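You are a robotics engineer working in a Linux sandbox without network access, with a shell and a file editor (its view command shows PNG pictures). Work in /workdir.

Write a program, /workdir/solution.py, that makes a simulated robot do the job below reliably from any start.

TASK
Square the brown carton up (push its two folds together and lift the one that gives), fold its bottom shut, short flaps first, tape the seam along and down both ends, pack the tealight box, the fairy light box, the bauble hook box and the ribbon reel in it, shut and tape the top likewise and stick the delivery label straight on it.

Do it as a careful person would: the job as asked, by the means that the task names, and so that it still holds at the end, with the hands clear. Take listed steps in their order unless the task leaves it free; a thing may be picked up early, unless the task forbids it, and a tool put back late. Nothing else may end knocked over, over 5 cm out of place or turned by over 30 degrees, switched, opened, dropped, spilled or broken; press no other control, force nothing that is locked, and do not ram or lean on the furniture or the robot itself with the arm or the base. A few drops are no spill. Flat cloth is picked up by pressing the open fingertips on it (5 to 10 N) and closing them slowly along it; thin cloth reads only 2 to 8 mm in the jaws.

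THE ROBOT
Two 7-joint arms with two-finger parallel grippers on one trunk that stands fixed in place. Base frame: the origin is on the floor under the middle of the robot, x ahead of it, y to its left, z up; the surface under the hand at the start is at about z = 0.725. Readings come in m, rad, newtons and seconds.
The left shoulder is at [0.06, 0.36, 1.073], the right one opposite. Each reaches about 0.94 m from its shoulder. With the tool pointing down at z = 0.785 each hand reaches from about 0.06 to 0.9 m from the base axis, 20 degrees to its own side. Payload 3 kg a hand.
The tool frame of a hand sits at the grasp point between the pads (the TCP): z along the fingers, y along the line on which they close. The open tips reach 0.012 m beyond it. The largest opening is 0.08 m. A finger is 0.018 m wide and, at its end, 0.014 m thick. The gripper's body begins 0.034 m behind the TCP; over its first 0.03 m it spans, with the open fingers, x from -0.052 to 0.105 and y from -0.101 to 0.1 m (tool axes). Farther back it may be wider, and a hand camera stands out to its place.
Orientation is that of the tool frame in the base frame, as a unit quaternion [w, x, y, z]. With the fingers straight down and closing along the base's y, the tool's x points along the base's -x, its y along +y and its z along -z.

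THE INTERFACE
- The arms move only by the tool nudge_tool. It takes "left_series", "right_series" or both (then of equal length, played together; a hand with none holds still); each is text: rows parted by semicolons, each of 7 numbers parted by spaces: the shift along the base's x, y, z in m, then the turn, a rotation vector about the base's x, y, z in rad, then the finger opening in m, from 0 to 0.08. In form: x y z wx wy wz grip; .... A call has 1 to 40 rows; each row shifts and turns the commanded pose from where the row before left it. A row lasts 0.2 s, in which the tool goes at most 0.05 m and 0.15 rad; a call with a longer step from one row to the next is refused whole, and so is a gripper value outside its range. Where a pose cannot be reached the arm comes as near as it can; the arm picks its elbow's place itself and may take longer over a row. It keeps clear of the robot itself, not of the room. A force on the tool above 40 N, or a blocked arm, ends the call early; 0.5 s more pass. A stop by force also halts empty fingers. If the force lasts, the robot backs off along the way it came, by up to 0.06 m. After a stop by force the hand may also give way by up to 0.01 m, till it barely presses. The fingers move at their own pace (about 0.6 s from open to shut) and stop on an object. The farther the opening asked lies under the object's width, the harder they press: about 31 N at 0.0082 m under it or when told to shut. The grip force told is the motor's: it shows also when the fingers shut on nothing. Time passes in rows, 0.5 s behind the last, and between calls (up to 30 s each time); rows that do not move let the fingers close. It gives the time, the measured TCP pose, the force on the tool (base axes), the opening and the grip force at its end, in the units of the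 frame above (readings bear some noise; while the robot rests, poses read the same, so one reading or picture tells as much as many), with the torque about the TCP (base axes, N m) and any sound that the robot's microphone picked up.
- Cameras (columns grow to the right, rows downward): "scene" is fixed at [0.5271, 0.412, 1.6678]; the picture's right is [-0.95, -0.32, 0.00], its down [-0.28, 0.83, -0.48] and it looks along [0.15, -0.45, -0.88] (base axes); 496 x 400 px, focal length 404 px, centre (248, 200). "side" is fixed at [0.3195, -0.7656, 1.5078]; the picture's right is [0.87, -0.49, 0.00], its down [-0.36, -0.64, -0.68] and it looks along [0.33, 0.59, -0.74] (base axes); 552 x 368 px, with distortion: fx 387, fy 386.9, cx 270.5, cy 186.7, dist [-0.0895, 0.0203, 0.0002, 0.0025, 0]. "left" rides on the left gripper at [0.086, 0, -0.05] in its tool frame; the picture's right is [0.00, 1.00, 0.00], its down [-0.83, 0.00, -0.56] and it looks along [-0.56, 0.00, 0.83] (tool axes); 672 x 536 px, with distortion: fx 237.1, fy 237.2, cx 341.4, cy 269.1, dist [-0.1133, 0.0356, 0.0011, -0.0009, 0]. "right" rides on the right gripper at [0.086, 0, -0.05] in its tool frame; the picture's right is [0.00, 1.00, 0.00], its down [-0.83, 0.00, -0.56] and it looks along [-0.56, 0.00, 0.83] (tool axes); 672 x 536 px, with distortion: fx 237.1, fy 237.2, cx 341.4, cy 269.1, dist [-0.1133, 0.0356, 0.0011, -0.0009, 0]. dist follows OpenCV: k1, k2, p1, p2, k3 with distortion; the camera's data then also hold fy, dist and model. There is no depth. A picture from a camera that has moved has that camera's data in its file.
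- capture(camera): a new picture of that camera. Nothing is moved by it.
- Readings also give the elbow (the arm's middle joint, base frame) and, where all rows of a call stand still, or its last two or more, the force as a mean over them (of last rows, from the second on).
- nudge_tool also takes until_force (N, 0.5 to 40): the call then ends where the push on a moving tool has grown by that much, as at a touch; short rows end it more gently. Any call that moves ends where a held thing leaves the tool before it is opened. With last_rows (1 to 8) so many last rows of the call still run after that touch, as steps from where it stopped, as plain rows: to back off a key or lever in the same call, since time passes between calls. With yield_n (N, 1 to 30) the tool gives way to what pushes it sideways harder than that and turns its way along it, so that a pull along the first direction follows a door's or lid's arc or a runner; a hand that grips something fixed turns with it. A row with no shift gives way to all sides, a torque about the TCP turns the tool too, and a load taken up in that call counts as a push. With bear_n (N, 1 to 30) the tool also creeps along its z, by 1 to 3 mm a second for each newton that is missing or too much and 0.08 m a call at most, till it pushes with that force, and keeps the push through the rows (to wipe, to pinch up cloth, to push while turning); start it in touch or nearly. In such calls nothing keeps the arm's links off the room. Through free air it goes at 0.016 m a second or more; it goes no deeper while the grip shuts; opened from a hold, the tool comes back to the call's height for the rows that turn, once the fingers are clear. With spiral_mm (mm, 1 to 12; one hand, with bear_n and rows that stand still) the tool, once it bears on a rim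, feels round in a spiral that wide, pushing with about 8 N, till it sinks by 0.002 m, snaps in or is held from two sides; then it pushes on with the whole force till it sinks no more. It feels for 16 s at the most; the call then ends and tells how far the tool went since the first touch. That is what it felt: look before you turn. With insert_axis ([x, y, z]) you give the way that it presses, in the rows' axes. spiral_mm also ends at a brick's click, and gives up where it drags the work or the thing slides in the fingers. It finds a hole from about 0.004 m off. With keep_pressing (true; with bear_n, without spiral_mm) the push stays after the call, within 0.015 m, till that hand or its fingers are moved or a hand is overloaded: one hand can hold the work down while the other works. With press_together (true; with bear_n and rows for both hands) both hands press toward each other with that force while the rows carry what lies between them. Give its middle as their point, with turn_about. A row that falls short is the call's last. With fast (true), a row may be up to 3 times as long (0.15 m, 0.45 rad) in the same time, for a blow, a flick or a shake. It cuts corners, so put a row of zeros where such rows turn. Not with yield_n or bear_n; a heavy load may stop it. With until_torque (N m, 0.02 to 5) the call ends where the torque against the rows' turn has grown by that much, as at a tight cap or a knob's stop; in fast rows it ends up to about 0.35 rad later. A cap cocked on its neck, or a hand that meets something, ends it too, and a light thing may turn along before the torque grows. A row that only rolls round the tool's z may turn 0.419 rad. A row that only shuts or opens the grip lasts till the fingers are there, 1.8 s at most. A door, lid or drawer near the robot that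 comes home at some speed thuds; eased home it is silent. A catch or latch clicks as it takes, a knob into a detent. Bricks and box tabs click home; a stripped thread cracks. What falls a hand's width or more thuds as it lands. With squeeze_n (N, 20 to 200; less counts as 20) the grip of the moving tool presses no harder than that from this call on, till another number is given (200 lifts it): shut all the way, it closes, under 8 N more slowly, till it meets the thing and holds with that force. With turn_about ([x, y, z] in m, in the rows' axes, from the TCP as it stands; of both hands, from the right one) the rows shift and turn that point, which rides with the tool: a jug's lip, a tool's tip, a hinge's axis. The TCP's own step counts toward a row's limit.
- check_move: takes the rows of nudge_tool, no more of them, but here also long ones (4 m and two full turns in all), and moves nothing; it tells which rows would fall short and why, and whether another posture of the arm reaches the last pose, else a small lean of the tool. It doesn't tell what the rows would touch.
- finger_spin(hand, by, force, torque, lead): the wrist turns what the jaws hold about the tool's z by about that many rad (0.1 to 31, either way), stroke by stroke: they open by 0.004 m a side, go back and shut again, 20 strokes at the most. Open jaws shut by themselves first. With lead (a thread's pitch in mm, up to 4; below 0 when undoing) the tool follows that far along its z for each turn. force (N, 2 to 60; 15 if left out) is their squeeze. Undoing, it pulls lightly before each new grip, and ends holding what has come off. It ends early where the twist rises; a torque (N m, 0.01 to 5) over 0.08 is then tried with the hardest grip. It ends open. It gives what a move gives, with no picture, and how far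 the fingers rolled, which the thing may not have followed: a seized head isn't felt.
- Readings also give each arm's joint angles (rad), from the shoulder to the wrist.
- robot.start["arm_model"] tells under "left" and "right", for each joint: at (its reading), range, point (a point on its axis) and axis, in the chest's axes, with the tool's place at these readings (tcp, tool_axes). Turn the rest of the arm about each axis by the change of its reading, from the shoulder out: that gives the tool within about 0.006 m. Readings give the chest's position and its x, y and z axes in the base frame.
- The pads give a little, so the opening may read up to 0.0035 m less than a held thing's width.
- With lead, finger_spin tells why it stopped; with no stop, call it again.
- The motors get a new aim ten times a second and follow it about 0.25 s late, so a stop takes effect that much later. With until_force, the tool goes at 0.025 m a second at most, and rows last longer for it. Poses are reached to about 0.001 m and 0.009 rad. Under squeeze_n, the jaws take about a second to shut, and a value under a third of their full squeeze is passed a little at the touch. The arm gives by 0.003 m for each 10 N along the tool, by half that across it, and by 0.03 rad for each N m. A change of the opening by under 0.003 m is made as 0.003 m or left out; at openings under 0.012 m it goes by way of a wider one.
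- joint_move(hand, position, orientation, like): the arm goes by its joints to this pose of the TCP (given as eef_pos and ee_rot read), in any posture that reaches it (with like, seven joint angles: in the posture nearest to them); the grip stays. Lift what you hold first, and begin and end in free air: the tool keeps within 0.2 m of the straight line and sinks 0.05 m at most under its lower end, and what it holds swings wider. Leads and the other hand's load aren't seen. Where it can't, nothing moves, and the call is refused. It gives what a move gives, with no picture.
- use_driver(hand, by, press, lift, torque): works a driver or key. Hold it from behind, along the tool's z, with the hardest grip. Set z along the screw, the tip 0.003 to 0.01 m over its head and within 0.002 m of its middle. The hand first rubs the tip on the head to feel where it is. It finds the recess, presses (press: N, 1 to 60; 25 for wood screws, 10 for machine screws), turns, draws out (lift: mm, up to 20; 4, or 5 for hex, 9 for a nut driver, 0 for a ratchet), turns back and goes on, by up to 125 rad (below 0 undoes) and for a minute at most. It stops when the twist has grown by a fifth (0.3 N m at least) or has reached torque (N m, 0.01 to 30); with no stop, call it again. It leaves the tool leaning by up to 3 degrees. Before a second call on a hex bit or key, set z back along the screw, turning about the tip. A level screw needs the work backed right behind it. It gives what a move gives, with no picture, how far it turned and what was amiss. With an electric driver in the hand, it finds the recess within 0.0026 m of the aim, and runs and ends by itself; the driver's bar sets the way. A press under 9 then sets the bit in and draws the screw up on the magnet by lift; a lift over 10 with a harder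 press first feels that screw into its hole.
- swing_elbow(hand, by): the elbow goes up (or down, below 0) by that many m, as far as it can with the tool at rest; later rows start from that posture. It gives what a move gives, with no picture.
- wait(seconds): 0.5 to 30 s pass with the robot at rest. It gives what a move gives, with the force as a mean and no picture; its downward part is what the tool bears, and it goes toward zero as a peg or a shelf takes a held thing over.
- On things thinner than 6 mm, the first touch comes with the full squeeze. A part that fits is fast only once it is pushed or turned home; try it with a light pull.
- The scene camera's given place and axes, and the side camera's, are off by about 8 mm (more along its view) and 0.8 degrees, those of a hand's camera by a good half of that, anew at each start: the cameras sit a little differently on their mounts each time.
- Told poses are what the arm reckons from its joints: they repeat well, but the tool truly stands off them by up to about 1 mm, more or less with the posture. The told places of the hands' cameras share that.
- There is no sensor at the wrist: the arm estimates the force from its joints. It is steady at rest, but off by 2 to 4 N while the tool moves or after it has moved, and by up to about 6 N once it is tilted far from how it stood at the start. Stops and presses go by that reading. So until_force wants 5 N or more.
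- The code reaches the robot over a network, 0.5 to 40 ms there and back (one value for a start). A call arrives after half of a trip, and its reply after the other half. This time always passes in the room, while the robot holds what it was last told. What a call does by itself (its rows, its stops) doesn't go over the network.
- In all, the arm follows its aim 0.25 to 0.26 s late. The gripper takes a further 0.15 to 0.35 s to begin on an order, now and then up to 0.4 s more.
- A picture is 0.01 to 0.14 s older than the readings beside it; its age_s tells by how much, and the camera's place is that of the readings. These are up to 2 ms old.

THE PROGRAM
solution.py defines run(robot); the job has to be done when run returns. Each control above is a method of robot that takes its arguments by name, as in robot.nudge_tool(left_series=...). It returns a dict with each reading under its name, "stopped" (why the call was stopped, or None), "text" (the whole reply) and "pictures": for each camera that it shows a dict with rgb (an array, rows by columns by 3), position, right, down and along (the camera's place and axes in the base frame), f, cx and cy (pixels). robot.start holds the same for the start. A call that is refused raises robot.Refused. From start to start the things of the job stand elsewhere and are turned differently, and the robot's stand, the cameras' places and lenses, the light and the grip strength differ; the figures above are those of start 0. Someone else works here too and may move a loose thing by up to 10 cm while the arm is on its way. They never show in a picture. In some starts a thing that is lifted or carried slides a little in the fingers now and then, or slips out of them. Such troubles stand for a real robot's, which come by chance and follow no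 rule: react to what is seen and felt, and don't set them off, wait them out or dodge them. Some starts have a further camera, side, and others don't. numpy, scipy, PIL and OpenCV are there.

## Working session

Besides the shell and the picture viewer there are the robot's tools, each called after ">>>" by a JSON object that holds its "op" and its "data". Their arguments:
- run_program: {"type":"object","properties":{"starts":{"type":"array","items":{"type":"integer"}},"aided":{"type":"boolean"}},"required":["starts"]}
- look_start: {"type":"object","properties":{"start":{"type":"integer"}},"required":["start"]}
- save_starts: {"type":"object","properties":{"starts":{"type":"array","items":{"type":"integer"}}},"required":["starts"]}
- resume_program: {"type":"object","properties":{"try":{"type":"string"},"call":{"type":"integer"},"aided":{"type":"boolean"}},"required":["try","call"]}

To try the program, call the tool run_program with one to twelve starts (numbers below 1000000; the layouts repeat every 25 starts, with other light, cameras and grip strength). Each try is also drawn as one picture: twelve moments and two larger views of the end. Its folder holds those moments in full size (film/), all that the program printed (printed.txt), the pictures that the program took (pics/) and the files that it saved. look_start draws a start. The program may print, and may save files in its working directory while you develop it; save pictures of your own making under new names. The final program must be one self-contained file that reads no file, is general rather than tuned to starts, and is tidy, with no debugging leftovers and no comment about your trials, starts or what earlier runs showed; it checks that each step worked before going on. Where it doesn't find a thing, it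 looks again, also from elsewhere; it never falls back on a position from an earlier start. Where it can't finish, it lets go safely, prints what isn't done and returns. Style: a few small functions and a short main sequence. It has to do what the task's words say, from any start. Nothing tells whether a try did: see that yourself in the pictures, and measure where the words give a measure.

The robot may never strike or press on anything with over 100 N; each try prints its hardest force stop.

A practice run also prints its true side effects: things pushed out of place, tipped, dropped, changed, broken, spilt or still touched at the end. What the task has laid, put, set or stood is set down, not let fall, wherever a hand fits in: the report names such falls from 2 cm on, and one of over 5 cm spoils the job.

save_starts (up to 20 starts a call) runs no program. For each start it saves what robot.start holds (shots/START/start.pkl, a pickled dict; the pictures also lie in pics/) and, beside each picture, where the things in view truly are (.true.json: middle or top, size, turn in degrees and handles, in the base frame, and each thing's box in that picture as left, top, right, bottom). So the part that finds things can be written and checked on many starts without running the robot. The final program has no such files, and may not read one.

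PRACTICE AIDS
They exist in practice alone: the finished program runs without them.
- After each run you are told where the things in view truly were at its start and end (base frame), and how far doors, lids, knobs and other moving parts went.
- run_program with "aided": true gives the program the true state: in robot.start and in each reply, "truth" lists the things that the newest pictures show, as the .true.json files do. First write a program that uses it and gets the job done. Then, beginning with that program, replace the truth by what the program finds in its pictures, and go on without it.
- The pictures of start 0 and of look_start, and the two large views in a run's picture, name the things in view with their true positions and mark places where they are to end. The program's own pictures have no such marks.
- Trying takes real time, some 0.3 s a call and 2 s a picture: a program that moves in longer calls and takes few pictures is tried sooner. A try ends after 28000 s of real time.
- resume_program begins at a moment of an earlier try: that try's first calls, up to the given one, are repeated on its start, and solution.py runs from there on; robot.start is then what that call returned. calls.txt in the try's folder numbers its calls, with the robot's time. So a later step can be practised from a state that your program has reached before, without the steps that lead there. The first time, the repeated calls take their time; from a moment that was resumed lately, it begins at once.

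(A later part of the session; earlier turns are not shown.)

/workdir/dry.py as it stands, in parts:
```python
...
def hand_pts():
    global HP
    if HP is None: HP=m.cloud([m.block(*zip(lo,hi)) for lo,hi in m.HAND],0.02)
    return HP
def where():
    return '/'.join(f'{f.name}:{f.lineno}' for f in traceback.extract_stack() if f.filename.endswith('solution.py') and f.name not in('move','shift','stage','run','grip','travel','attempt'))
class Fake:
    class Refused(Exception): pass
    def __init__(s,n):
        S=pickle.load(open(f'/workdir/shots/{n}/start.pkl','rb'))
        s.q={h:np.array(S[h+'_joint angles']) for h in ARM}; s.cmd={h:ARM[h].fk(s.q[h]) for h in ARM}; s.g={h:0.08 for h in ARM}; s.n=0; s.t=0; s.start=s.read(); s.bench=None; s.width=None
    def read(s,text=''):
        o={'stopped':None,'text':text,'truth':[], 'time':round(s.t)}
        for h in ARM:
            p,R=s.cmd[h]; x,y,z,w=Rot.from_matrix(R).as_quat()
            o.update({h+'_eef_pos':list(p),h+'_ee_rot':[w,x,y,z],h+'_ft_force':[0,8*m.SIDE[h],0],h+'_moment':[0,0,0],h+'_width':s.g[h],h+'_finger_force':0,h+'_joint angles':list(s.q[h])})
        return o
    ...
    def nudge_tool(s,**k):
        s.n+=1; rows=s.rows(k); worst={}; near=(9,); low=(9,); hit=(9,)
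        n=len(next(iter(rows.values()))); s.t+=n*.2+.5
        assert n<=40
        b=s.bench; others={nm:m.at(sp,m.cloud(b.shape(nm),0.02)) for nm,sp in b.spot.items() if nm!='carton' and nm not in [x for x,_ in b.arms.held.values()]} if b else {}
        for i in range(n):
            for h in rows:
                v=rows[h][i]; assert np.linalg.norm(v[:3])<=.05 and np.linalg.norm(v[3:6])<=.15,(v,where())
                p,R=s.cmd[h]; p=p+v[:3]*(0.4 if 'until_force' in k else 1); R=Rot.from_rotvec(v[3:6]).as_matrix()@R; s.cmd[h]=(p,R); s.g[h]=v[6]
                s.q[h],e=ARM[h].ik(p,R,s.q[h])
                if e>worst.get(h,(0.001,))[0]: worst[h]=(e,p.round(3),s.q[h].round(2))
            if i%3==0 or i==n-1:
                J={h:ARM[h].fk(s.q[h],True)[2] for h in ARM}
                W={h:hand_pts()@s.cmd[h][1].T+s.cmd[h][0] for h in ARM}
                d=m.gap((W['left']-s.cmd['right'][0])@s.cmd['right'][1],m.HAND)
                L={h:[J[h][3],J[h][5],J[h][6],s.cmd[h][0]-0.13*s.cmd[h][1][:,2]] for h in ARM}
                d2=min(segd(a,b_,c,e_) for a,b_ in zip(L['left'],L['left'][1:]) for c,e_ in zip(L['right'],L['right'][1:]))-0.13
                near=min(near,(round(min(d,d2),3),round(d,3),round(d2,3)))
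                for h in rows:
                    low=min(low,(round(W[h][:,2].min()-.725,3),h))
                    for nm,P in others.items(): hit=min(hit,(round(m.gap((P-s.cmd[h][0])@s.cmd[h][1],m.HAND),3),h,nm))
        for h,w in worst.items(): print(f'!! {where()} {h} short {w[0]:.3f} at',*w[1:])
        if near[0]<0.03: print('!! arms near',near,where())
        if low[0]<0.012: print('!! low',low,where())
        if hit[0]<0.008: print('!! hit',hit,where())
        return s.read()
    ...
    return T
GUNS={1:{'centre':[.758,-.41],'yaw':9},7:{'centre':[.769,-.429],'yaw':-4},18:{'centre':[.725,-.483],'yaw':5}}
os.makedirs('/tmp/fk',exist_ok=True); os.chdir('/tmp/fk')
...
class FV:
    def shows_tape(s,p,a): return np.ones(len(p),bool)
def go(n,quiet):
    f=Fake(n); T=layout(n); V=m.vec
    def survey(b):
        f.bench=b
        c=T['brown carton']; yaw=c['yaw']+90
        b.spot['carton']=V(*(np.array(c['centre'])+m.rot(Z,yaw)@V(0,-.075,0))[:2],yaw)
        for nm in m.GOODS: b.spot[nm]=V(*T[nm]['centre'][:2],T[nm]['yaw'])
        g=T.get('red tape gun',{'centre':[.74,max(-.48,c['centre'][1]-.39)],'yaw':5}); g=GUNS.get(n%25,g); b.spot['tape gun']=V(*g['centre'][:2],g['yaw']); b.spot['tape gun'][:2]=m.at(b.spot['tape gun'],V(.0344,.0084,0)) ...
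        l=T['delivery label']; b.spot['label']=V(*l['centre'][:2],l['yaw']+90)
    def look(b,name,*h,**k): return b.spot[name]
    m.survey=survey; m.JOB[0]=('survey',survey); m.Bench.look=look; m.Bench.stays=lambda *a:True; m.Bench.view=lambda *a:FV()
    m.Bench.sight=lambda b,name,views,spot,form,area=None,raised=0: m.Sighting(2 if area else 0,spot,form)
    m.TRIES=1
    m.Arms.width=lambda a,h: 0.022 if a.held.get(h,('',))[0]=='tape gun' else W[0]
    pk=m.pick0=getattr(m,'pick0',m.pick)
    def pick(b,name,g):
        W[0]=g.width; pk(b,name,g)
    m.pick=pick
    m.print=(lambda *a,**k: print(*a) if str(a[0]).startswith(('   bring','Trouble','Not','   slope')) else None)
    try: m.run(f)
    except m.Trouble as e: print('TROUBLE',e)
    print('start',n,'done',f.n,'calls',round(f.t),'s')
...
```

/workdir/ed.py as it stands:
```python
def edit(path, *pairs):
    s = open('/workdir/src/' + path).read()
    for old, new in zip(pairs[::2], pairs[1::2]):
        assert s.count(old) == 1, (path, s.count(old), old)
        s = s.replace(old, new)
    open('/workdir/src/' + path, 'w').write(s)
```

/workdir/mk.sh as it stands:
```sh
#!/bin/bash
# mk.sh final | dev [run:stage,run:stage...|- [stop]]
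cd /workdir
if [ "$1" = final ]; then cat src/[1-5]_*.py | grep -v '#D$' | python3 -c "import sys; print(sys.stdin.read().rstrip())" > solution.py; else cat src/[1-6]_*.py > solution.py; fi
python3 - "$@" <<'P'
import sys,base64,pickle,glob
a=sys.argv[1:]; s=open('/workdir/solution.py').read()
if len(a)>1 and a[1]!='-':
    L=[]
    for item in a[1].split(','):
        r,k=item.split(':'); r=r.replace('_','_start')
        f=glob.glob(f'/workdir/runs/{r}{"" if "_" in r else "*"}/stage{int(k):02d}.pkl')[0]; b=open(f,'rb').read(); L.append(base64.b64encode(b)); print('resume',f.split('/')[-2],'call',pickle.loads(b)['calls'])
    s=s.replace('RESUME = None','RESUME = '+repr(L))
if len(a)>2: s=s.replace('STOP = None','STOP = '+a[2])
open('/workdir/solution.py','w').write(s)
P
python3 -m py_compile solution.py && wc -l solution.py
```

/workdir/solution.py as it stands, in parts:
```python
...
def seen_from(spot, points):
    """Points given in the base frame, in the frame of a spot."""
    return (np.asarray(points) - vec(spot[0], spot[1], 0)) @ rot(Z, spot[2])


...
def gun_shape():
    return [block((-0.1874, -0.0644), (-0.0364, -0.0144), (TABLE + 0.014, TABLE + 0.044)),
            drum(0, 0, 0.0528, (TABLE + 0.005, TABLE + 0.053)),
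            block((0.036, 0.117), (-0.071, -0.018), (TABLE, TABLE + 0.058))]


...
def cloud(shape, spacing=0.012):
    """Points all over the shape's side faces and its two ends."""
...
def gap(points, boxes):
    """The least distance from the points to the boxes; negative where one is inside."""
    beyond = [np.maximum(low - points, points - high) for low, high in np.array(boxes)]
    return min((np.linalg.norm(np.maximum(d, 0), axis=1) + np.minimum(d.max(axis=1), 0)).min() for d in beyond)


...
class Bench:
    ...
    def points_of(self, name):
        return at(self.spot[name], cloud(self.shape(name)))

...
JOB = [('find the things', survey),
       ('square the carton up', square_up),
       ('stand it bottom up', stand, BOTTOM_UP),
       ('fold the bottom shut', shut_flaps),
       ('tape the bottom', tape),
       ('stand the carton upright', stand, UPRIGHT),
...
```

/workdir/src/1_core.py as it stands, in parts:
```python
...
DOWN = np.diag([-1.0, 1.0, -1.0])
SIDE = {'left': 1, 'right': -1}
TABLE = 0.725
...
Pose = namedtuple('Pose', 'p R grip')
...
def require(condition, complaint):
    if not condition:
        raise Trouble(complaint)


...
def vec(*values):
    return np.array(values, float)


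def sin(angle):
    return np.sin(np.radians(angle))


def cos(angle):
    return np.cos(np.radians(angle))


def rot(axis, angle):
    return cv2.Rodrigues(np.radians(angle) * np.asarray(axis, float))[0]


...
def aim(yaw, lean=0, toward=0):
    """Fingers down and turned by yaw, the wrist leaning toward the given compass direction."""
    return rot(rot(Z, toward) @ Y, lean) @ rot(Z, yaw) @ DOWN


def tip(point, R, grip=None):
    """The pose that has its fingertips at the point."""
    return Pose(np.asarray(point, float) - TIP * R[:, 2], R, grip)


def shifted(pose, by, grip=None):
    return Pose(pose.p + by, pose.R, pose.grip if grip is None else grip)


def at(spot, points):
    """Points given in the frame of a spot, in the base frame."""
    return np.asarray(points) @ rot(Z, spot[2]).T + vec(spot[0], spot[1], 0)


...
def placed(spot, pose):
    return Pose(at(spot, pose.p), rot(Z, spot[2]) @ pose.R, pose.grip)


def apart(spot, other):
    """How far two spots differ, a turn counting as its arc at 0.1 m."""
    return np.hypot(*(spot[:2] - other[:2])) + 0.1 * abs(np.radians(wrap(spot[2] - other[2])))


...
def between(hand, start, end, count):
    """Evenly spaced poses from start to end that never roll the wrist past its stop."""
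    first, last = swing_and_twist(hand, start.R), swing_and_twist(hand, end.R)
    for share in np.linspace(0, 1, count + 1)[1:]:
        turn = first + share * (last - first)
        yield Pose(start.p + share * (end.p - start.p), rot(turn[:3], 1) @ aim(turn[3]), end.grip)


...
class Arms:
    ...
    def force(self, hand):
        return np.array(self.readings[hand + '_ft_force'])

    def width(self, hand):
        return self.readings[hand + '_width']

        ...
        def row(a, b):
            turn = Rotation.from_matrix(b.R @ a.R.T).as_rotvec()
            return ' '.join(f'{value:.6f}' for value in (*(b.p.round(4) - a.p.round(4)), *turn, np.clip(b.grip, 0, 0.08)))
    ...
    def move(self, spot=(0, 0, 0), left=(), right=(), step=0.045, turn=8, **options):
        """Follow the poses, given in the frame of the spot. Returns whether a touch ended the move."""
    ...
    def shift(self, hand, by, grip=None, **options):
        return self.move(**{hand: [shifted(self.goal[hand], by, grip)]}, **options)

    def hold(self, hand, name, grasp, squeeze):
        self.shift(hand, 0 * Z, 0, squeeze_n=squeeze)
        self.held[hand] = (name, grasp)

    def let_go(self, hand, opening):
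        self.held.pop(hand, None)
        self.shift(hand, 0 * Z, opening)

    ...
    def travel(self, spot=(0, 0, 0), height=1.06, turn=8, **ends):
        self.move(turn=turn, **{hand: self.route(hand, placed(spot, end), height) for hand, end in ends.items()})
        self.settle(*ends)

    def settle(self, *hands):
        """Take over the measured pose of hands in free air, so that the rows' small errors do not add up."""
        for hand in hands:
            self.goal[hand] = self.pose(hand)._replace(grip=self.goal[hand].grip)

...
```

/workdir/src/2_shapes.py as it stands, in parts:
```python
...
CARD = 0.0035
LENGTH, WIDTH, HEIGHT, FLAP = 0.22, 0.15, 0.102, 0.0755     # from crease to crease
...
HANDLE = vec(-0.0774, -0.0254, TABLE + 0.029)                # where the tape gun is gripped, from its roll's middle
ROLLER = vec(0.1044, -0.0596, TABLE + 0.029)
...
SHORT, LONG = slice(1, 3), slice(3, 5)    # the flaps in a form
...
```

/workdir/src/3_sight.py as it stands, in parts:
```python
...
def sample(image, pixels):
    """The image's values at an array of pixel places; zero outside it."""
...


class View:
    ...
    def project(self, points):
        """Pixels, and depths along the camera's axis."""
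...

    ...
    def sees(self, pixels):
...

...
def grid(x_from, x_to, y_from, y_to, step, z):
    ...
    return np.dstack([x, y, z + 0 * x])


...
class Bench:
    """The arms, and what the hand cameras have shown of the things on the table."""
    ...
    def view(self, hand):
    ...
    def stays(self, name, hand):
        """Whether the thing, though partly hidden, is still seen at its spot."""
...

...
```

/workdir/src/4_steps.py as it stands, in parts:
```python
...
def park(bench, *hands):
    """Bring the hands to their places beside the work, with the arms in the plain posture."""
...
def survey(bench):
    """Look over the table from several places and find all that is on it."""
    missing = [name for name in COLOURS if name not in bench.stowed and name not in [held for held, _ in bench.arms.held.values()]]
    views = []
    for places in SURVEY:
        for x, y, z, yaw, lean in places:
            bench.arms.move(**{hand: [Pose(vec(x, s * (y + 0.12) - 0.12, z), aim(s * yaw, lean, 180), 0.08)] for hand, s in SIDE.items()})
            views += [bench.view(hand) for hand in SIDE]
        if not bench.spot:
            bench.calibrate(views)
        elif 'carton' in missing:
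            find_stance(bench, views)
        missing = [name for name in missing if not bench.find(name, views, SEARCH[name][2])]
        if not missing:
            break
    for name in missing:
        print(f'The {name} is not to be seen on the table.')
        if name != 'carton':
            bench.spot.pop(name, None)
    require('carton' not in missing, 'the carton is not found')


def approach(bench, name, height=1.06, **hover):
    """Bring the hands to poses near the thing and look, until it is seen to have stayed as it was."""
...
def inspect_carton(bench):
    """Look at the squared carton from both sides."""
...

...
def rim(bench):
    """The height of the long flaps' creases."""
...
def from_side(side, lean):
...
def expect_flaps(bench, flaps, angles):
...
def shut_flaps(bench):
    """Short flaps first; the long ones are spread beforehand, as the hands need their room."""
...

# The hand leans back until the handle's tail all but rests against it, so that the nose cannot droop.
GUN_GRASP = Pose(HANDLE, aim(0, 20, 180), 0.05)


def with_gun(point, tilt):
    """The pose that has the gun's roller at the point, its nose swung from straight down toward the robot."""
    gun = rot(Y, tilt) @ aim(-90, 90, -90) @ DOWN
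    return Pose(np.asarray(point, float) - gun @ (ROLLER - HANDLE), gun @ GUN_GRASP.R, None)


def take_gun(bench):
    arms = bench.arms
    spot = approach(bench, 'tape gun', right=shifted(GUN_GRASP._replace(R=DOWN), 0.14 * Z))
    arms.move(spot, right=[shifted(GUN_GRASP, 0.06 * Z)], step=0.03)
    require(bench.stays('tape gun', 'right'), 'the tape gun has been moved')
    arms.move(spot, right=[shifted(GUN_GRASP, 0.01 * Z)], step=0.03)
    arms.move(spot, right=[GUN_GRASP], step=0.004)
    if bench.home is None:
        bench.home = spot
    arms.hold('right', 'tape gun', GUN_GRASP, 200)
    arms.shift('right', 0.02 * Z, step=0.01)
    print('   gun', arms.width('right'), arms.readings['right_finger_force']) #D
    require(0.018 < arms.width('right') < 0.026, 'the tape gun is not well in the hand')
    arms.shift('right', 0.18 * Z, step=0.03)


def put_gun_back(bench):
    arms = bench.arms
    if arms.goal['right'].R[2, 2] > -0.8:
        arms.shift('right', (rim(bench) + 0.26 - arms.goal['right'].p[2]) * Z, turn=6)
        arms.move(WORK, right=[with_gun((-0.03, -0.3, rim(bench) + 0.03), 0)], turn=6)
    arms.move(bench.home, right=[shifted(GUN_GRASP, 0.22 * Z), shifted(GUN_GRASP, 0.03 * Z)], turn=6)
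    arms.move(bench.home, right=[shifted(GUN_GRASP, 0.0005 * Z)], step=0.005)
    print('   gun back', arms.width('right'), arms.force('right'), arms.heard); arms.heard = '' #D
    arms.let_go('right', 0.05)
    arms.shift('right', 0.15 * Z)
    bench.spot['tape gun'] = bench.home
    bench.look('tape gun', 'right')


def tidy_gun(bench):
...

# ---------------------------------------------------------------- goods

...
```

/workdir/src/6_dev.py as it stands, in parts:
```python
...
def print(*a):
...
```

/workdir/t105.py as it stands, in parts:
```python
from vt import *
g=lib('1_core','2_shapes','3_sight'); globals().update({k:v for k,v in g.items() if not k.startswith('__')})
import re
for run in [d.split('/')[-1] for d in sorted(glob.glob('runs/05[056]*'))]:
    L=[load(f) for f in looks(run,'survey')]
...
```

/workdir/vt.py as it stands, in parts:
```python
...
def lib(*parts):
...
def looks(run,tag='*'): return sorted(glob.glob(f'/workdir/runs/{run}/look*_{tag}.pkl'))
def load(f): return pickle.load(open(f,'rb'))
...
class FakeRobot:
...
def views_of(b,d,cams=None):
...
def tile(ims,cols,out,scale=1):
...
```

View /tmp/a.png

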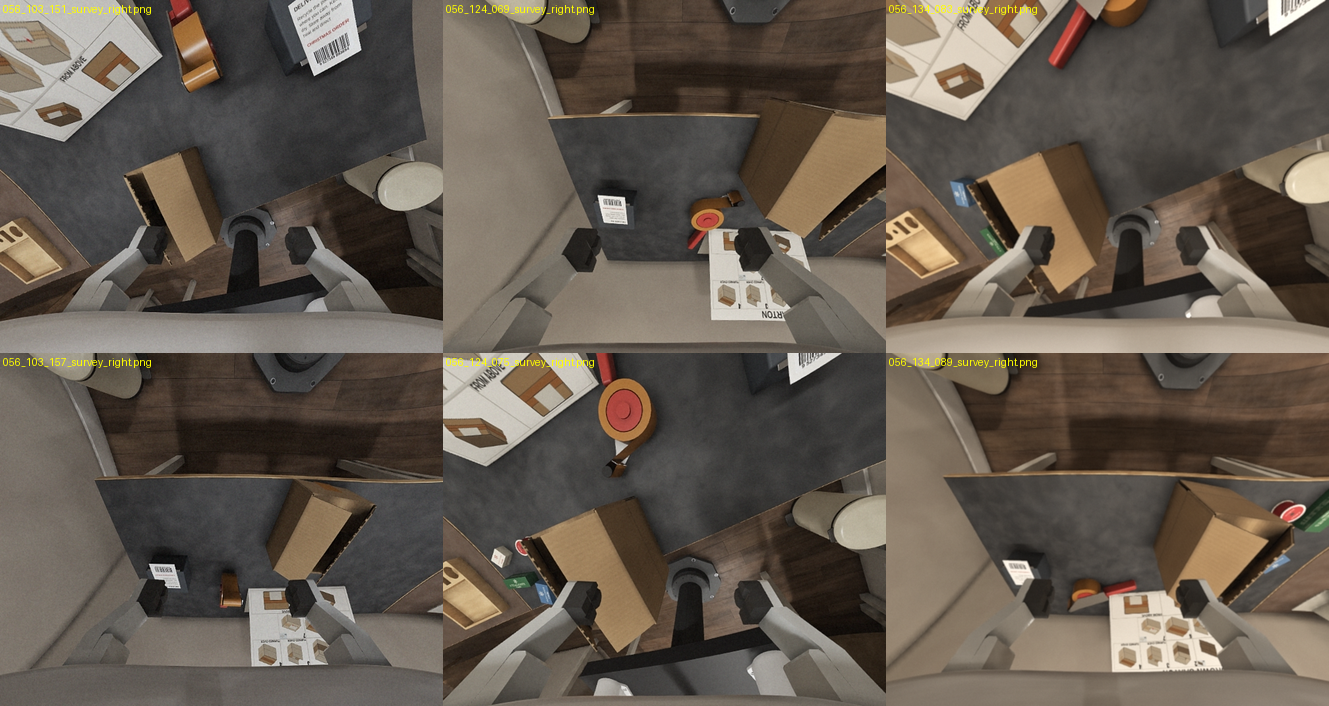

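```bash
cd /workdir; cat > leaf.py <<'E'
from vt import *
g=lib('1_core','2_shapes','3_sight'); globals().update({k:v for k,v in g.items() if not k.startswith('__')})
import re
ims=[]; G={}
for run in [d.split('/')[-1] for d in sorted(glob.glob('runs/05[056]*'))]:
    L=[load(f) for f in looks(run,'survey')[:8]]
    L=L[:8] if len(L[0]['pics'])==1 else L[:4]
    b=Bench(FakeRobot(L[0])); views=[v for d in L for v in views_of(b,d)]
    P=grid(0.45,1.25,-0.85,0.5,0.004,TABLE); acc=[]
    for v in views:
        px,dp=v.project(P); c=sample(v.rgb,px); c[~(v.sees(px)&(dp>.03))]=np.nan; acc.append(c)
    im=np.nan_to_num(np.nanmedian(acc,axis=0)).clip(0,255).astype(np.uint8)[::-1,::-1,::-1].copy()
    for x in (.5,.6,.7,.8,.9,1.,1.1): cv2.line(im,(0,int((1.25-x)/.004)),(999,int((1.25-x)/.004)),(0,255,255) if x==.9 else (90,90,0),1)
    for y in (-.6,-.4,-.2,0,.2): cv2.line(im,(int((.5-y)/.004),0),(int((.5-y)/.004),999),(0,255,255) if y==-.4 else (90,90,0),1)
    cv2.putText(im,run[-3:],(5,195),0,.5,(255,255,255)); ims.append(im)
tile(ims[:20],4,'/tmp/a.png')
E
python3 leaf.py 2>/dev/null
```

```text
(no output)
```

View /tmp/a.png

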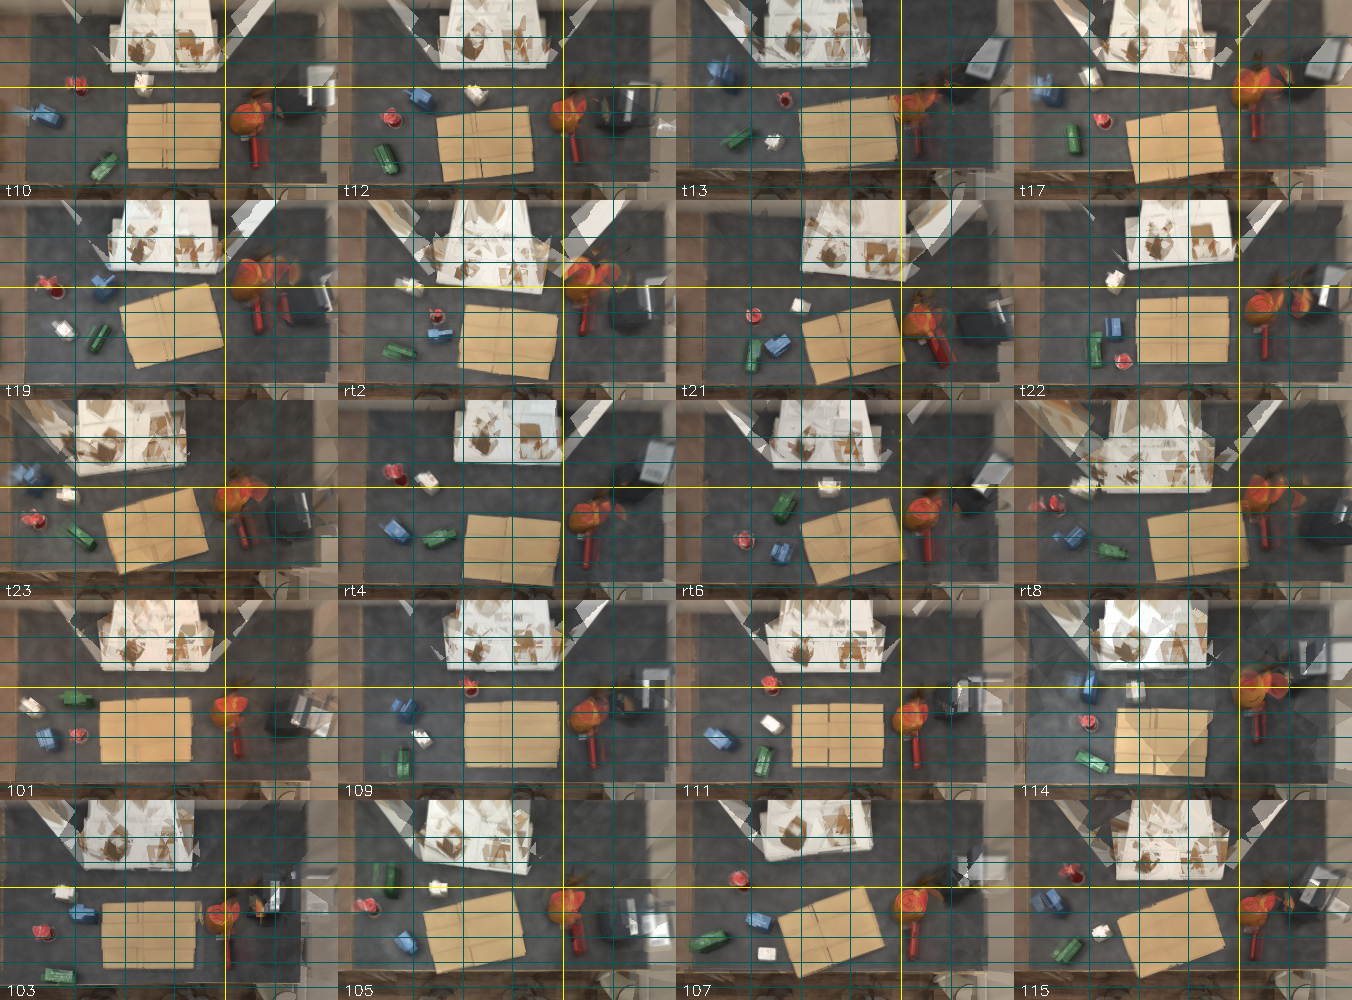

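```bash
cd /workdir; cp -r src src_056; python3 - <<'E'
s=open('src/4_steps.py').read()
a=s.index("# The hand leans back until the handle's tail"); b=s.index("# ---------------------------------------------------------------- goods")
new='''# The hand leans back until the handle's tail all but rests against it, so that the nose cannot droop.
GUN_GRASP = Pose(HANDLE, aim(0, 20, 180), 0.05)
NOSE = GUN_GRASP.R.T @ (ROLLER - HANDLE)     # the roller in the tool frame


def with_gun(point, tilt):
    """The pose that has the gun's roller at the point, its nose swung from straight down toward the robot."""
    R = rot(Y, tilt) @ aim(-90, 90, -90) @ DOWN @ GUN_GRASP.R
    return Pose(np.asarray(point, float) - R @ NOSE, R, None)


def gun_way(start, end, *via, step=0.04):
    """Poses, one for each row, that turn the gun evenly while its roller goes by way of the points."""
    points = np.array([start.p + start.R @ NOSE, *via, end.p + end.R @ NOSE])
    lengths = np.r_[0, np.linalg.norm(np.diff(points, axis=0), axis=1).cumsum()]
    count = int(np.ceil(max(lengths[-1] / step, Rotation.from_matrix(end.R @ start.R.T).magnitude() / 0.11)))
    return [pose._replace(p=vec(*(np.interp(length, lengths, axis) for axis in points.T)) - pose.R @ NOSE)
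            for length, pose in zip(np.linspace(0, lengths[-1], count + 1)[1:], between('right', start, end, count))]


def take_gun(bench):
    arms = bench.arms
    spot = approach(bench, 'tape gun', right=shifted(GUN_GRASP._replace(R=DOWN), 0.14 * Z))
    arms.move(spot, right=[shifted(GUN_GRASP, 0.06 * Z)], step=0.03)
    require(bench.stays('tape gun', 'right'), 'the tape gun has been moved')
    arms.move(spot, right=[shifted(GUN_GRASP, 0.01 * Z)], step=0.03)
    arms.move(spot, right=[GUN_GRASP], step=0.004)
    arms.hold('right', 'tape gun', GUN_GRASP, 200)
    arms.shift('right', 0.03 * Z, step=0.015)
    arms.settle('right')
    print('   gun', arms.width('right'), arms.readings['right_finger_force']) #D
    require(0.018 < arms.width('right') < 0.026, 'the tape gun is not well in the hand')


def put_gun_back(bench, *via):
    arms = bench.arms
    arms.move(right=gun_way(arms.goal['right'], placed(bench.home, shifted(GUN_GRASP, 0.035 * Z)), *via), step=0.049, turn=30)
    arms.move(bench.home, right=[shifted(GUN_GRASP, 0.0005 * Z)], step=0.006)
    print('   gun back', arms.width('right'), arms.force('right'), arms.heard); arms.heard = '' #D
    arms.let_go('right', 0.05)
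    arms.shift('right', 0.15 * Z)
    bench.spot['tape gun'] = bench.home
    bench.look('tape gun', 'right')


def tidy_gun(bench):
    """Make sure that the gun lies in its place."""
    require('tape gun' in bench.spot, 'the tape gun is not found')
    if apart(bench.spot['tape gun'], bench.home) > 0.03:
        take_gun(bench)
        put_gun_back(bench)
    require(apart(bench.spot['tape gun'], bench.home) <= 0.03, 'the tape gun is not in its place')


def press_flaps(bench):
    """Hold both long flaps down at their near end, with a fingertip of the left hand on each."""
    def press(angle):
        radius = np.interp(angle, (35, 90), (0.058, 0.05))
        half = WIDTH / 2 - radius * sin(angle) + CARD / 2 * cos(angle)
        return tip((-0.058, 0, rim(bench) + radius * cos(angle) + CARD / 2 * sin(angle)), aim(0, 12, 180), min(0.08, 2 * half))

    spot = approach(bench, 'carton', left=shifted(press(35), 0.07 * Z))
    bench.arms.move(spot, left=[press(35)])
    bench.arms.move(spot, left=[press(angle) for angle in range(40, 91, 5)], step=0.006)
    bench.arms.shift('left', -0.01 * Z, step=0.003)
    print('   pressed', bench.arms.force('left')) #D


def run_tape(bench):
    """Up the far wall, along the seam and down the near wall, while the left hand holds the flaps shut."""
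    arms, spot = bench.arms, bench.spot['carton']
    top, end = rim(bench) + CARD / 2, LENGTH / 2 + CARD

    def roll(*keys, via=()):
        """Each key is the roller's x, its height over the top, the gun's tilt and the roller's step in a row."""
        way = [arms.goal['right']]
        for x, z, tilt, step in keys:
            way += gun_way(way[-1], placed(spot, with_gun((x, 0, top + z), tilt)), *via, step=step)
            via = ()
        arms.move(right=way[1:], step=0.049, turn=30)
        print('   roll', np.round(keys[-1], 3), len(way), arms.force('right'), arms.readings['right_moment'][1], arms.width('right'), arms.heard); arms.heard = '' #D

    roll((end + 0.035, -0.047, 10, 0.035), (end + 0.018, -0.047, 10, 0.01), (end + 0.003, -0.043, 10, 0.004), (end - 0.004, 0, 10, 0.004),
         via=at(spot, [(end + 0.045, -0.2, top - 0.04), (end + 0.045, -0.1, top - 0.04)]))
    roll((end - 0.005, 0.012, 10, 0.004), (end - 0.012, 0.016, 6, 0.002), (end - 0.04, 0.008, -4, 0.002))
    steady = tip((0.02, 0.054, top - 0.006), from_side(1, 25), 0.07)
    arms.shift('left', 0.06 * Z)
    arms.move(spot, left=[tip((-0.05, 0.22, top + 0.09), aim(0, 12, 180)), shifted(steady, vec(0, 0.15, 0.08)),
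                          shifted(steady, 0.06 * Z), shifted(steady, 0.018 * Z)])
    arms.move(spot, left=[steady], step=0.004)
    print('   steady', arms.force('left')) #D
    roll((0, 0.0075, -6, 0.008), (0.008 - end, 0.0075, -6, 0.008))
    roll((-end, 0.012, -6, 0.004), (-end - 0.006, 0.013, -30, 0.002), (-end - 0.015, 0.007, -62, 0.002),
         (-end - 0.015, -0.004, -62, 0.004), (-end - 0.003, -0.007, -62, 0.004))
    roll((-end + 0.001, -0.033, -62, 0.004))
    roll((-end - 0.005, -0.042, -42, 0.001), (-end - 0.009, -0.044, -30, 0.0007))
    roll((-end - 0.04, -0.044, -30, 0.008), (-end - 0.04, 0.035, -30, 0.03))
    expect_flaps(bench, slice(1, 5), 90)
    put_gun_back(bench, at(spot, (-0.02, -0.14, top + 0.045)))
    arms.shift('left', 0.1 * Z)


def is_taped(bench):
    """Whether the flaps lie shut and the tape is seen all along the seam and on both end walls."""
    if bench.form[LONG].min() < 75:
        return False
    arms, top, end = bench.arms, rim(bench) + CARD / 2, LENGTH / 2 + CARD
    spot = inspect_carton(bench)
    views = [bench.view(hand) for hand in SIDE]
    for hand, pose in (('left', tip((-0.2, 0, top + 0.05), aim(0))), ('right', tip((0.17, 0, top + 0.05), aim(180, 12, 180)))):
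        back = arms.goal[hand]
        arms.travel(spot, top + 0.12, **{hand: pose})
        views.append(bench.view(hand))
        arms.travel(height=top + 0.12, **{hand: back})
    stretches = [(views, (-0.1, 0, top), (0.1, 0, top)), (views[2:3], (-end, 0, top - 0.012), (-end, 0, top - 0.034)),
                 (views[3:], (end, 0, top - 0.012), (end, 0, top - 0.034))]
    shares = [np.any([view.shows_tape(at(spot, np.linspace(first, last, 20)), rot(Z, spot[2]) @ Y) for view in views], axis=0).mean()
              for views, first, last in stretches]
    print('   taped', np.round(shares, 2), [int(v.shows_tape(at(spot, np.linspace((x, 0, top - 0.0105), (x, 0, top - 0.0795), 70)), rot(Z, spot[2]) @ Y).sum()) + 10 for v, x in zip(views[2:], (-end, end))]) #D
    return min(shares) > 0.85


def tape(bench):
    if not is_taped(bench):
        shut_flaps(bench)
        tidy_gun(bench)
        park(bench, 'right')
        press_flaps(bench)
        take_gun(bench)
        run_tape(bench)
        require(is_taped(bench), 'the tape does not cover the seam and both ends')
    tidy_gun(bench)


'''
open('src/4_steps.py','w').write(s[:a]+new+s[b:])
from ed import edit
edit('4_steps.py',"""    require('carton' not in missing, 'the carton is not found')
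""","""    require('carton' not in missing, 'the carton is not found')
    if bench.home is None:
        bench.home = bench.spot.get('tape gun')
""")
E
grep -n "gun" dry.py
```

```text
80:        g=T.get('red tape gun',{'centre':[.74,max(-.48,c['centre'][1]-.39)],'yaw':5}); g=GUNS.get(n%25,g); b.spot['tape gun']=V(*g['centre'][:2],g['yaw']); b.spot['tape gun'][:2]=m.at(b.spot['tape gun'],V(.0344,.0084,0))[:2]
86:    m.Arms.width=lambda a,h: 0.022 if a.held.get(h,('',))[0]=='tape gun' else W[0]
```

```bash
cd /workdir; python3 - <<'E'
from ed import edit
edit('4_steps.py','''def put_gun_back(bench, *via):
    arms = bench.arms
    arms.move(right=gun_way(arms.goal['right'], placed(bench.home, shifted(GUN_GRASP, 0.035 * Z)), *via), step=0.049, turn=30)
''','''def put_gun_back(bench):
    """Carry the gun to its place the short way, over the carton if that is between."""
    arms, spot, start = bench.arms, bench.spot['carton'], bench.arms.goal['right']
    x, y, z = seen_from(spot, start.p + start.R @ NOSE)
    level = max(z, bench.points_of('carton')[:, 2].max() + 0.045)
    via = at(spot, [(x, y, level), (max(x, -0.02), -0.15, level)]) if y > -0.15 else ()
    arms.move(right=gun_way(start, placed(bench.home, shifted(GUN_GRASP, 0.035 * Z)), *via), step=0.049, turn=30)
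''','''    roll((-end - 0.04, -0.044, -30, 0.008), (-end - 0.04, 0.035, -30, 0.03))
    expect_flaps(bench, slice(1, 5), 90)
    put_gun_back(bench, at(spot, (-0.02, -0.14, top + 0.045)))
''','''    roll((-end - 0.045, -0.044, -30, 0.009))
    expect_flaps(bench, slice(1, 5), 90)
    put_gun_back(bench)
''')
s=open('dry.py').read()
s=s.replace("""        for h,w in worst.items()""","""        if gh[0]<0.012: print('!! gun',gh,where())
        for h,w in worst.items()""").replace("hit=(9,)\n","hit=(9,); gh=(9,)\n",1)
s=s.replace("""            if i%3==0 or i==n-1:""","""            if b and b.arms.held.get('right',('',))[0]=='tape gun' and 'right' in rows:
                g=b.arms.held['right'][1]; p,R=s.cmd['right']; G=(GUNPTS-g.p)@g.R@R.T+p; H=hand_pts()@R.T+p; top=m.rim(b)+.002
                C=[((-.1135,-.0785,0),(.1135,.0785,top))]; F=[((-.04,-.05,0),(.07,.05,.8))]
                far=np.linalg.norm((p+R@m.NOSE-m.at(b.spot['carton'],0*X))[:2])>0.16 or abs(m.seen_from(b.spot['carton'],p+R@m.NOSE)[1])>.005
                A=np.r_[G,H]; lf=A[A[:,1]>LEAF[1]]
                c=[(G[:,2].min()-.725 if p[2]>.79 else 9,'table'),(H[:,2].min()-.725,'handtable'),(m.gap(m.seen_from(b.spot['carton'],G),C) if far else 9,'carton'),(m.gap(m.seen_from(b.spot['carton'],H),C),'handcarton'),
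                   (m.gap(m.seen_from(b.spot['label'],A),F),'feeder'),(((LEAF[0]-lf[:,0])*.92+(lf[:,2]-.725)*.38).min() if len(lf) else 9,'leaflet'),(m.gap((G-s.cmd['left'][0])@s.cmd['left'][1],m.HAND),'left')]
                gh=min(gh,min((round(float(d),3),nm,i,n) for d,nm in c))
            if i%3==0 or i==n-1:""")
s=s.replace("class Fake:","GUNPTS=m.cloud(m.gun_shape(),0.008); LEAF=[.88,-.36]\nclass Fake:")
s=s.replace("GUNS={1:{'centre':[.758,-.41],'yaw':9},","GUNS={2:{'centre':[.86,-.48],'yaw':0},8:{'centre':[.83,-.5],'yaw':0},14:{'centre':[.85,-.45],'yaw':0},19:{'centre':[.87,-.49],'yaw':5},23:{'centre':[.81,-.45],'yaw':8},1:{'centre':[.758,-.41],'yaw':9},")
s=s.replace("        l=T['delivery label']","        b.home=b.spot['tape gun']; LEAF[:]=(.88,-.33) if n%25 in(2,8) else (.93,-.4) if n%25 in (21,) else (.94,-.36)\n        l=T['delivery label']")
s=s.replace("'   slope'))","'   slope','   roll'*(not quiet) or 'zz'))")
open('dry.py','w').write(s)
E
./mk.sh final; sed -i 's/^/ /' /dev/null; cat src/[1-5]_*.py > solution.py; time python3 dry.py 3 2>&1 | cut -c1-200
```

```text
1516 solution.py
   bring fairy light box ('left', array([  0.,  -0.,   0., -94.])) [  0.64   0.22 -94.  ]
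   bring bauble hook box ('left', array([ -2., -12.,   0., -10.])) [   0.64    0.34 -100.  ]
!! hit (np.float64(-0.005), 'right', 'tape gun') square_up:906/open_up:887/follow_folds:856
!! hit (np.float64(-0.003), 'right', 'tape gun') square_up:906/open_up:890
!! arms near (np.float64(0.026), np.float64(0.026), np.float64(0.027)) shut_flaps:1070/fold_long_flaps:1051
!! arms near (np.float64(0.029), np.float64(0.029), np.float64(0.03)) shut_flaps:1070/fold_long_flaps:1052
!! arms near (np.float64(0.022), np.float64(0.022), np.float64(0.026)) shut_flaps:1070/fold_long_flaps:1056
!! arms near (np.float64(0.022), np.float64(0.022), np.float64(0.027)) shut_flaps:1070/fold_long_flaps:1058
!! hit (np.float64(-0.002), 'right', 'tape gun') tape:1207/take_gun:1100
!! hit (np.float64(-0.007), 'right', 'tape gun') tape:1207/take_gun:1101
!! hit (np.float64(-0.007), 'right', 'tape gun') tape:1207/take_gun:1102/hold:186
!! gun (-0.025, 'left', 8, 39) tape:1208/run_tape:1161/roll:1158
!! arms near (np.float64(-0.009), np.float64(-0.009), np.float64(0.06)) tape:1208/run_tape:1161/roll:1158
   roll [1.1e-01 0.0e+00 1.0e+01 4.0e-03] 40 [ 0 -8  0] 0 0.022 
   roll [ 7.4e-02  8.0e-03 -4.0e+00  2.0e-03] 25 [ 0 -8  0] 0 0.022 
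!! arms near (np.float64(0.022), np.float64(0.022), np.float64(0.074)) tape:1208/run_tape:1165
!! arms near (np.float64(0.029), np.float64(0.029), np.float64(0.097)) tape:1208/run_tape:1166
!! gun (0.002, 'left', 2, 24) tape:1208/run_tape:1170/roll:1158
   roll [-0.106  0.008 -6.     0.008] 25 [ 0 -8  0] 0 0.022 
   roll [-1.16e-01 -7.00e-03 -6.20e+01  4.00e-03] 21 [ 0 -8  0] 0 0.022 
   roll [-1.12e-01 -3.30e-02 -6.20e+01  4.00e-03] 8 [ 0 -8  0] 0 0.022 
   roll [-1.22e-01 -4.40e-02 -3.00e+01  1.00e-03] 19 [ 0 -8  0] 0 0.022 
   roll [-1.58e-01 -4.40e-02 -3.00e+01  9.00e-03] 6 [ 0 -8  0] 0 0.022 
!! gun (0.004, 'carton', 12, 18) tape:1208/run_tape:1177/put_gun_back:1115
!! hit (np.float64(-0.007), 'right', 'tape gun') tape:1208/run_tape:1177/put_gun_back:1118/let_go:191
!! hit (np.float64(-0.004), 'right', 'tape gun') stand:948/roll_over:940
!! arms near (np.float64(0.021), np.float64(0.113), np.float64(0.021)) open_flaps:1022/spread_short_flaps:1015/sweep:990/approach:779
!! arms near (np.float64(0.026), np.float64(0.058), np.float64(0.026)) shut_flaps:1068/fold_short_flaps:1031/sweep:992
!! arms near (np.float64(0.026), np.float64(0.059), np.float64(0.026)) shut_flaps:1068/fold_short_flaps:1031/sweep:995
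!! arms near (np.float64(0.026), np.float64(0.026), np.float64(0.027)) shut_flaps:1070/fold_long_flaps:1051
!! arms near (np.float64(0.029), np.float64(0.029), np.float64(0.03)) shut_flaps:1070/fold_long_flaps:1052
!! arms near (np.float64(0.022), np.float64(0.022), np.float64(0.026)) shut_flaps:1070/fold_long_flaps:1056
!! arms near (np.float64(0.022), np.float64(0.022), np.float64(0.027)) shut_flaps:1070/fold_long_flaps:1058
!! hit (np.float64(-0.002), 'right', 'tape gun') tape:1207/take_gun:1100
!! hit (np.float64(-0.007), 'right', 'tape gun') tape:1207/take_gun:1101
!! hit (np.float64(-0.007), 'right', 'tape gun') tape:1207/take_gun:1102/hold:186
!! gun (-0.029, 'left', 8, 39) tape:1208/run_tape:1161/roll:1158
!! arms near (np.float64(-0.007), np.float64(-0.007), np.float64(0.048)) tape:1208/run_tape:1161/roll:1158
   roll [1.1e-01 0.0e+00 1.0e+01 4.0e-03] 40 [ 0 -8  0] 0 0.022 
   roll [ 7.4e-02  8.0e-03 -4.0e+00  2.0e-03] 25 [ 0 -8  0] 0 0.022 
!! arms near (np.float64(0.022), np.float64(0.022), np.float64(0.075)) tape:1208/run_tape:1165
!! arms near (np.float64(0.029), np.float64(0.029), np.float64(0.097)) tape:1208/run_tape:1166
!! gun (0.002, 'left', 2, 24) tape:1208/run_tape:1170/roll:1158
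   roll [-0.106  0.008 -6.     0.008] 25 [ 0 -8  0] 0 0.022 
   roll [-1.16e-01 -7.00e-03 -6.20e+01  4.00e-03] 21 [ 0 -8  0] 0 0.022 
   roll [-1.12e-01 -3.30e-02 -6.20e+01  4.00e-03] 8 [ 0 -8  0] 0 0.022 
   roll [-1.22e-01 -4.40e-02 -3.00e+01  1.00e-03] 19 [ 0 -8  0] 0 0.022 
   roll [-1.58e-01 -4.40e-02 -3.00e+01  9.00e-03] 6 [ 0 -8  0] 0 0.022 
!! hit (np.float64(-0.007), 'right', 'tape gun') tape:1208/run_tape:1177/put_gun_back:1118/let_go:191
   slope 33 [ 0.801 -0.545  0.   ]
!! arms near (np.float64(0.008), np.float64(0.008), np.float64(0.068)) stick_label:1467/lay_label:1433
!! arms near (np.float64(0.01), np.float64(0.01), np.float64(0.068)) stick_label:1467/lay_label:1434
!! arms near (np.float64(0.022), np.float64(0.022), np.float64(0.072)) stick_label:1467/lay_label:1436/let_go:191
!! arms near (np.float64(0.025), np.float64(0.025), np.float64(0.075)) stick_label:1467/lay_label:1437
!! stick_label:1467/lay_label:1439/park:725 right short 0.163 at [ 0.64 -0.5   1.06] [-0.59  0.32  0.45  1.85  2.83 -0.55 -3.1 ]
start 3 done 259 calls 717 ssed: couldn't edit /dev/null: not a regular file

real	0m14.892s
user	0m14.826s
sys	0m0.089s
```

```bash
cd /workdir; python3 - <<'E'
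from ed import edit
edit('4_steps.py','''    roll((end + 0.035, -0.047, 10, 0.035), (end + 0.018, -0.047, 10, 0.01), (end + 0.003, -0.043, 10, 0.004), (end - 0.004, 0, 10, 0.004),
         via=at(spot, [(end + 0.045, -0.2, top - 0.04), (end + 0.045, -0.1, top - 0.04)]))
    roll((end - 0.005, 0.012, 10, 0.004), (end - 0.012, 0.016, 6, 0.002), (end - 0.04, 0.008, -4, 0.002))
''','''    beside = gun_way(arms.goal['right'], placed(spot, with_gun((end + 0.04, -0.13, top - 0.04), 10)), at(spot, (end + 0.04, -0.26, top - 0.04)))
    roll((end + 0.035, -0.047, 10, 0.045), (end + 0.018, -0.047, 10, 0.01), (end + 0.003, -0.043, 10, 0.004), first=beside)
    roll((end - 0.004, 0, 10, 0.004), (end - 0.005, 0.012, 10, 0.004), (end - 0.012, 0.016, 6, 0.002), (end - 0.04, 0.008, -4, 0.002))
''','''    def roll(*keys, via=()):
        """Each key is the roller's x, its height over the top, the gun's tilt and the roller's step in a row."""
        way = [arms.goal['right']]
        for x, z, tilt, step in keys:
            way += gun_way(way[-1], placed(spot, with_gun((x, 0, top + z), tilt)), *via, step=step)
            via = ()
''','''    def roll(*keys, first=()):
        """Each key is the roller's x, its height over the top, the gun's tilt and the roller's step in a row."""
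        way = [arms.goal['right'], *first]
        for x, z, tilt, step in keys:
            way += gun_way(way[-1], placed(spot, with_gun((x, 0, top + z), tilt)), step=step)
''','''(max(x, -0.02), -0.15, level)]) if y > -0.15 else ()''','''(max(x, -0.02), -0.17, level)]) if y > -0.17 else ()''')
s=open('dry.py').read()
s=s.replace("    try: m.run(f)\n","""    if os.environ.get('TAPE'):
        def prep(b,st): b.stance=st; b.spot['carton']=m.WORK+V(*map(float,os.environ['TAPE'].split())); b.form=V(0,89,89,50,50); [b.spot.pop(k,0) for k in m.GOODS]; m.inspect_carton(b)
        m.JOB=[m.JOB[0],('p',prep,2),('t',m.tape),('p',prep,4),('t',m.tape)]
    try: m.run(f)
""").replace("if hit[0]<0.008:","if hit[0]<0.008 and not(hit[2]=='tape gun' and ('take_gun' in where() or 'put_gun' in where())):").replace("(round(min(d,d2),3),round(d,3),round(d2,3))","tuple(round(float(v),3) for v in (min(d,d2),d,d2))")
open('dry.py','w').write(s)
E
cat src/[1-5]_*.py > solution.py; time TAPE="0 0 0" python3 dry.py 3 0 2 21 8 19 2>&1 | grep -v "run_tape:116[456]$" | cut -c1-200
```

```text
!! gun (0.002, 'left', 2, 24) tape:1207/run_tape:1169/roll:1157
!! gun (0.002, 'left', 2, 24) tape:1207/run_tape:1169/roll:1157
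start 3 done 64 calls 178 s
!! gun (0.002, 'left', 2, 24) tape:1207/run_tape:1169/roll:1157
!! gun (0.002, 'left', 2, 24) tape:1207/run_tape:1169/roll:1157
start 0 done 64 calls 179 s
!! gun (-0.006, 'feeder', 0, 2) tape:1206/take_gun:1103
!! hit (np.float64(0.004), 'right', 'label') tape:1206/take_gun:1103
!! gun (0.002, 'left', 2, 24) tape:1207/run_tape:1169/roll:1157
!! gun (-0.009, 'feeder', 5, 6) tape:1207/run_tape:1176/put_gun_back:1116
!! hit (np.float64(0.002), 'right', 'label') tape:1207/run_tape:1176/put_gun_back:1116
!! gun (-0.006, 'feeder', 0, 2) tape:1206/take_gun:1103
!! hit (np.float64(0.004), 'right', 'label') tape:1206/take_gun:1103
!! gun (0.002, 'left', 2, 24) tape:1207/run_tape:1169/roll:1157
!! gun (-0.009, 'feeder', 5, 6) tape:1207/run_tape:1176/put_gun_back:1116
!! hit (np.float64(0.002), 'right', 'label') tape:1207/run_tape:1176/put_gun_back:1116
start 2 done 64 calls 179 s
!! gun (0.002, 'left', 2, 24) tape:1207/run_tape:1169/roll:1157
!! gun (0.002, 'left', 2, 24) tape:1207/run_tape:1169/roll:1157
start 21 done 64 calls 179 s
!! gun (0.002, 'left', 2, 24) tape:1207/run_tape:1169/roll:1157
!! gun (0.002, 'left', 2, 24) tape:1207/run_tape:1169/roll:1157
start 8 done 64 calls 179 s
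!! tape:1206/take_gun:1097/approach:779 right short 0.002 at [ 0.829 -0.511  1.06 ] [-0.18  1.04 -0.04  0.47  0.03  1.63 -0.29]
!! gun (0.002, 'left', 2, 24) tape:1207/run_tape:1169/roll:1157
!! tape:1206/take_gun:1097/approach:779 right short 0.002 at [ 0.829 -0.511  1.06 ] [-0.18  1.04 -0.04  0.47  0.04  1.63 -0.29]
!! gun (0.002, 'left', 2, 24) tape:1207/run_tape:1169/roll:1157
start 19 done 64 calls 180 s
real	0m14.698s
user	0m13.002s
sys	0m0.087s
```

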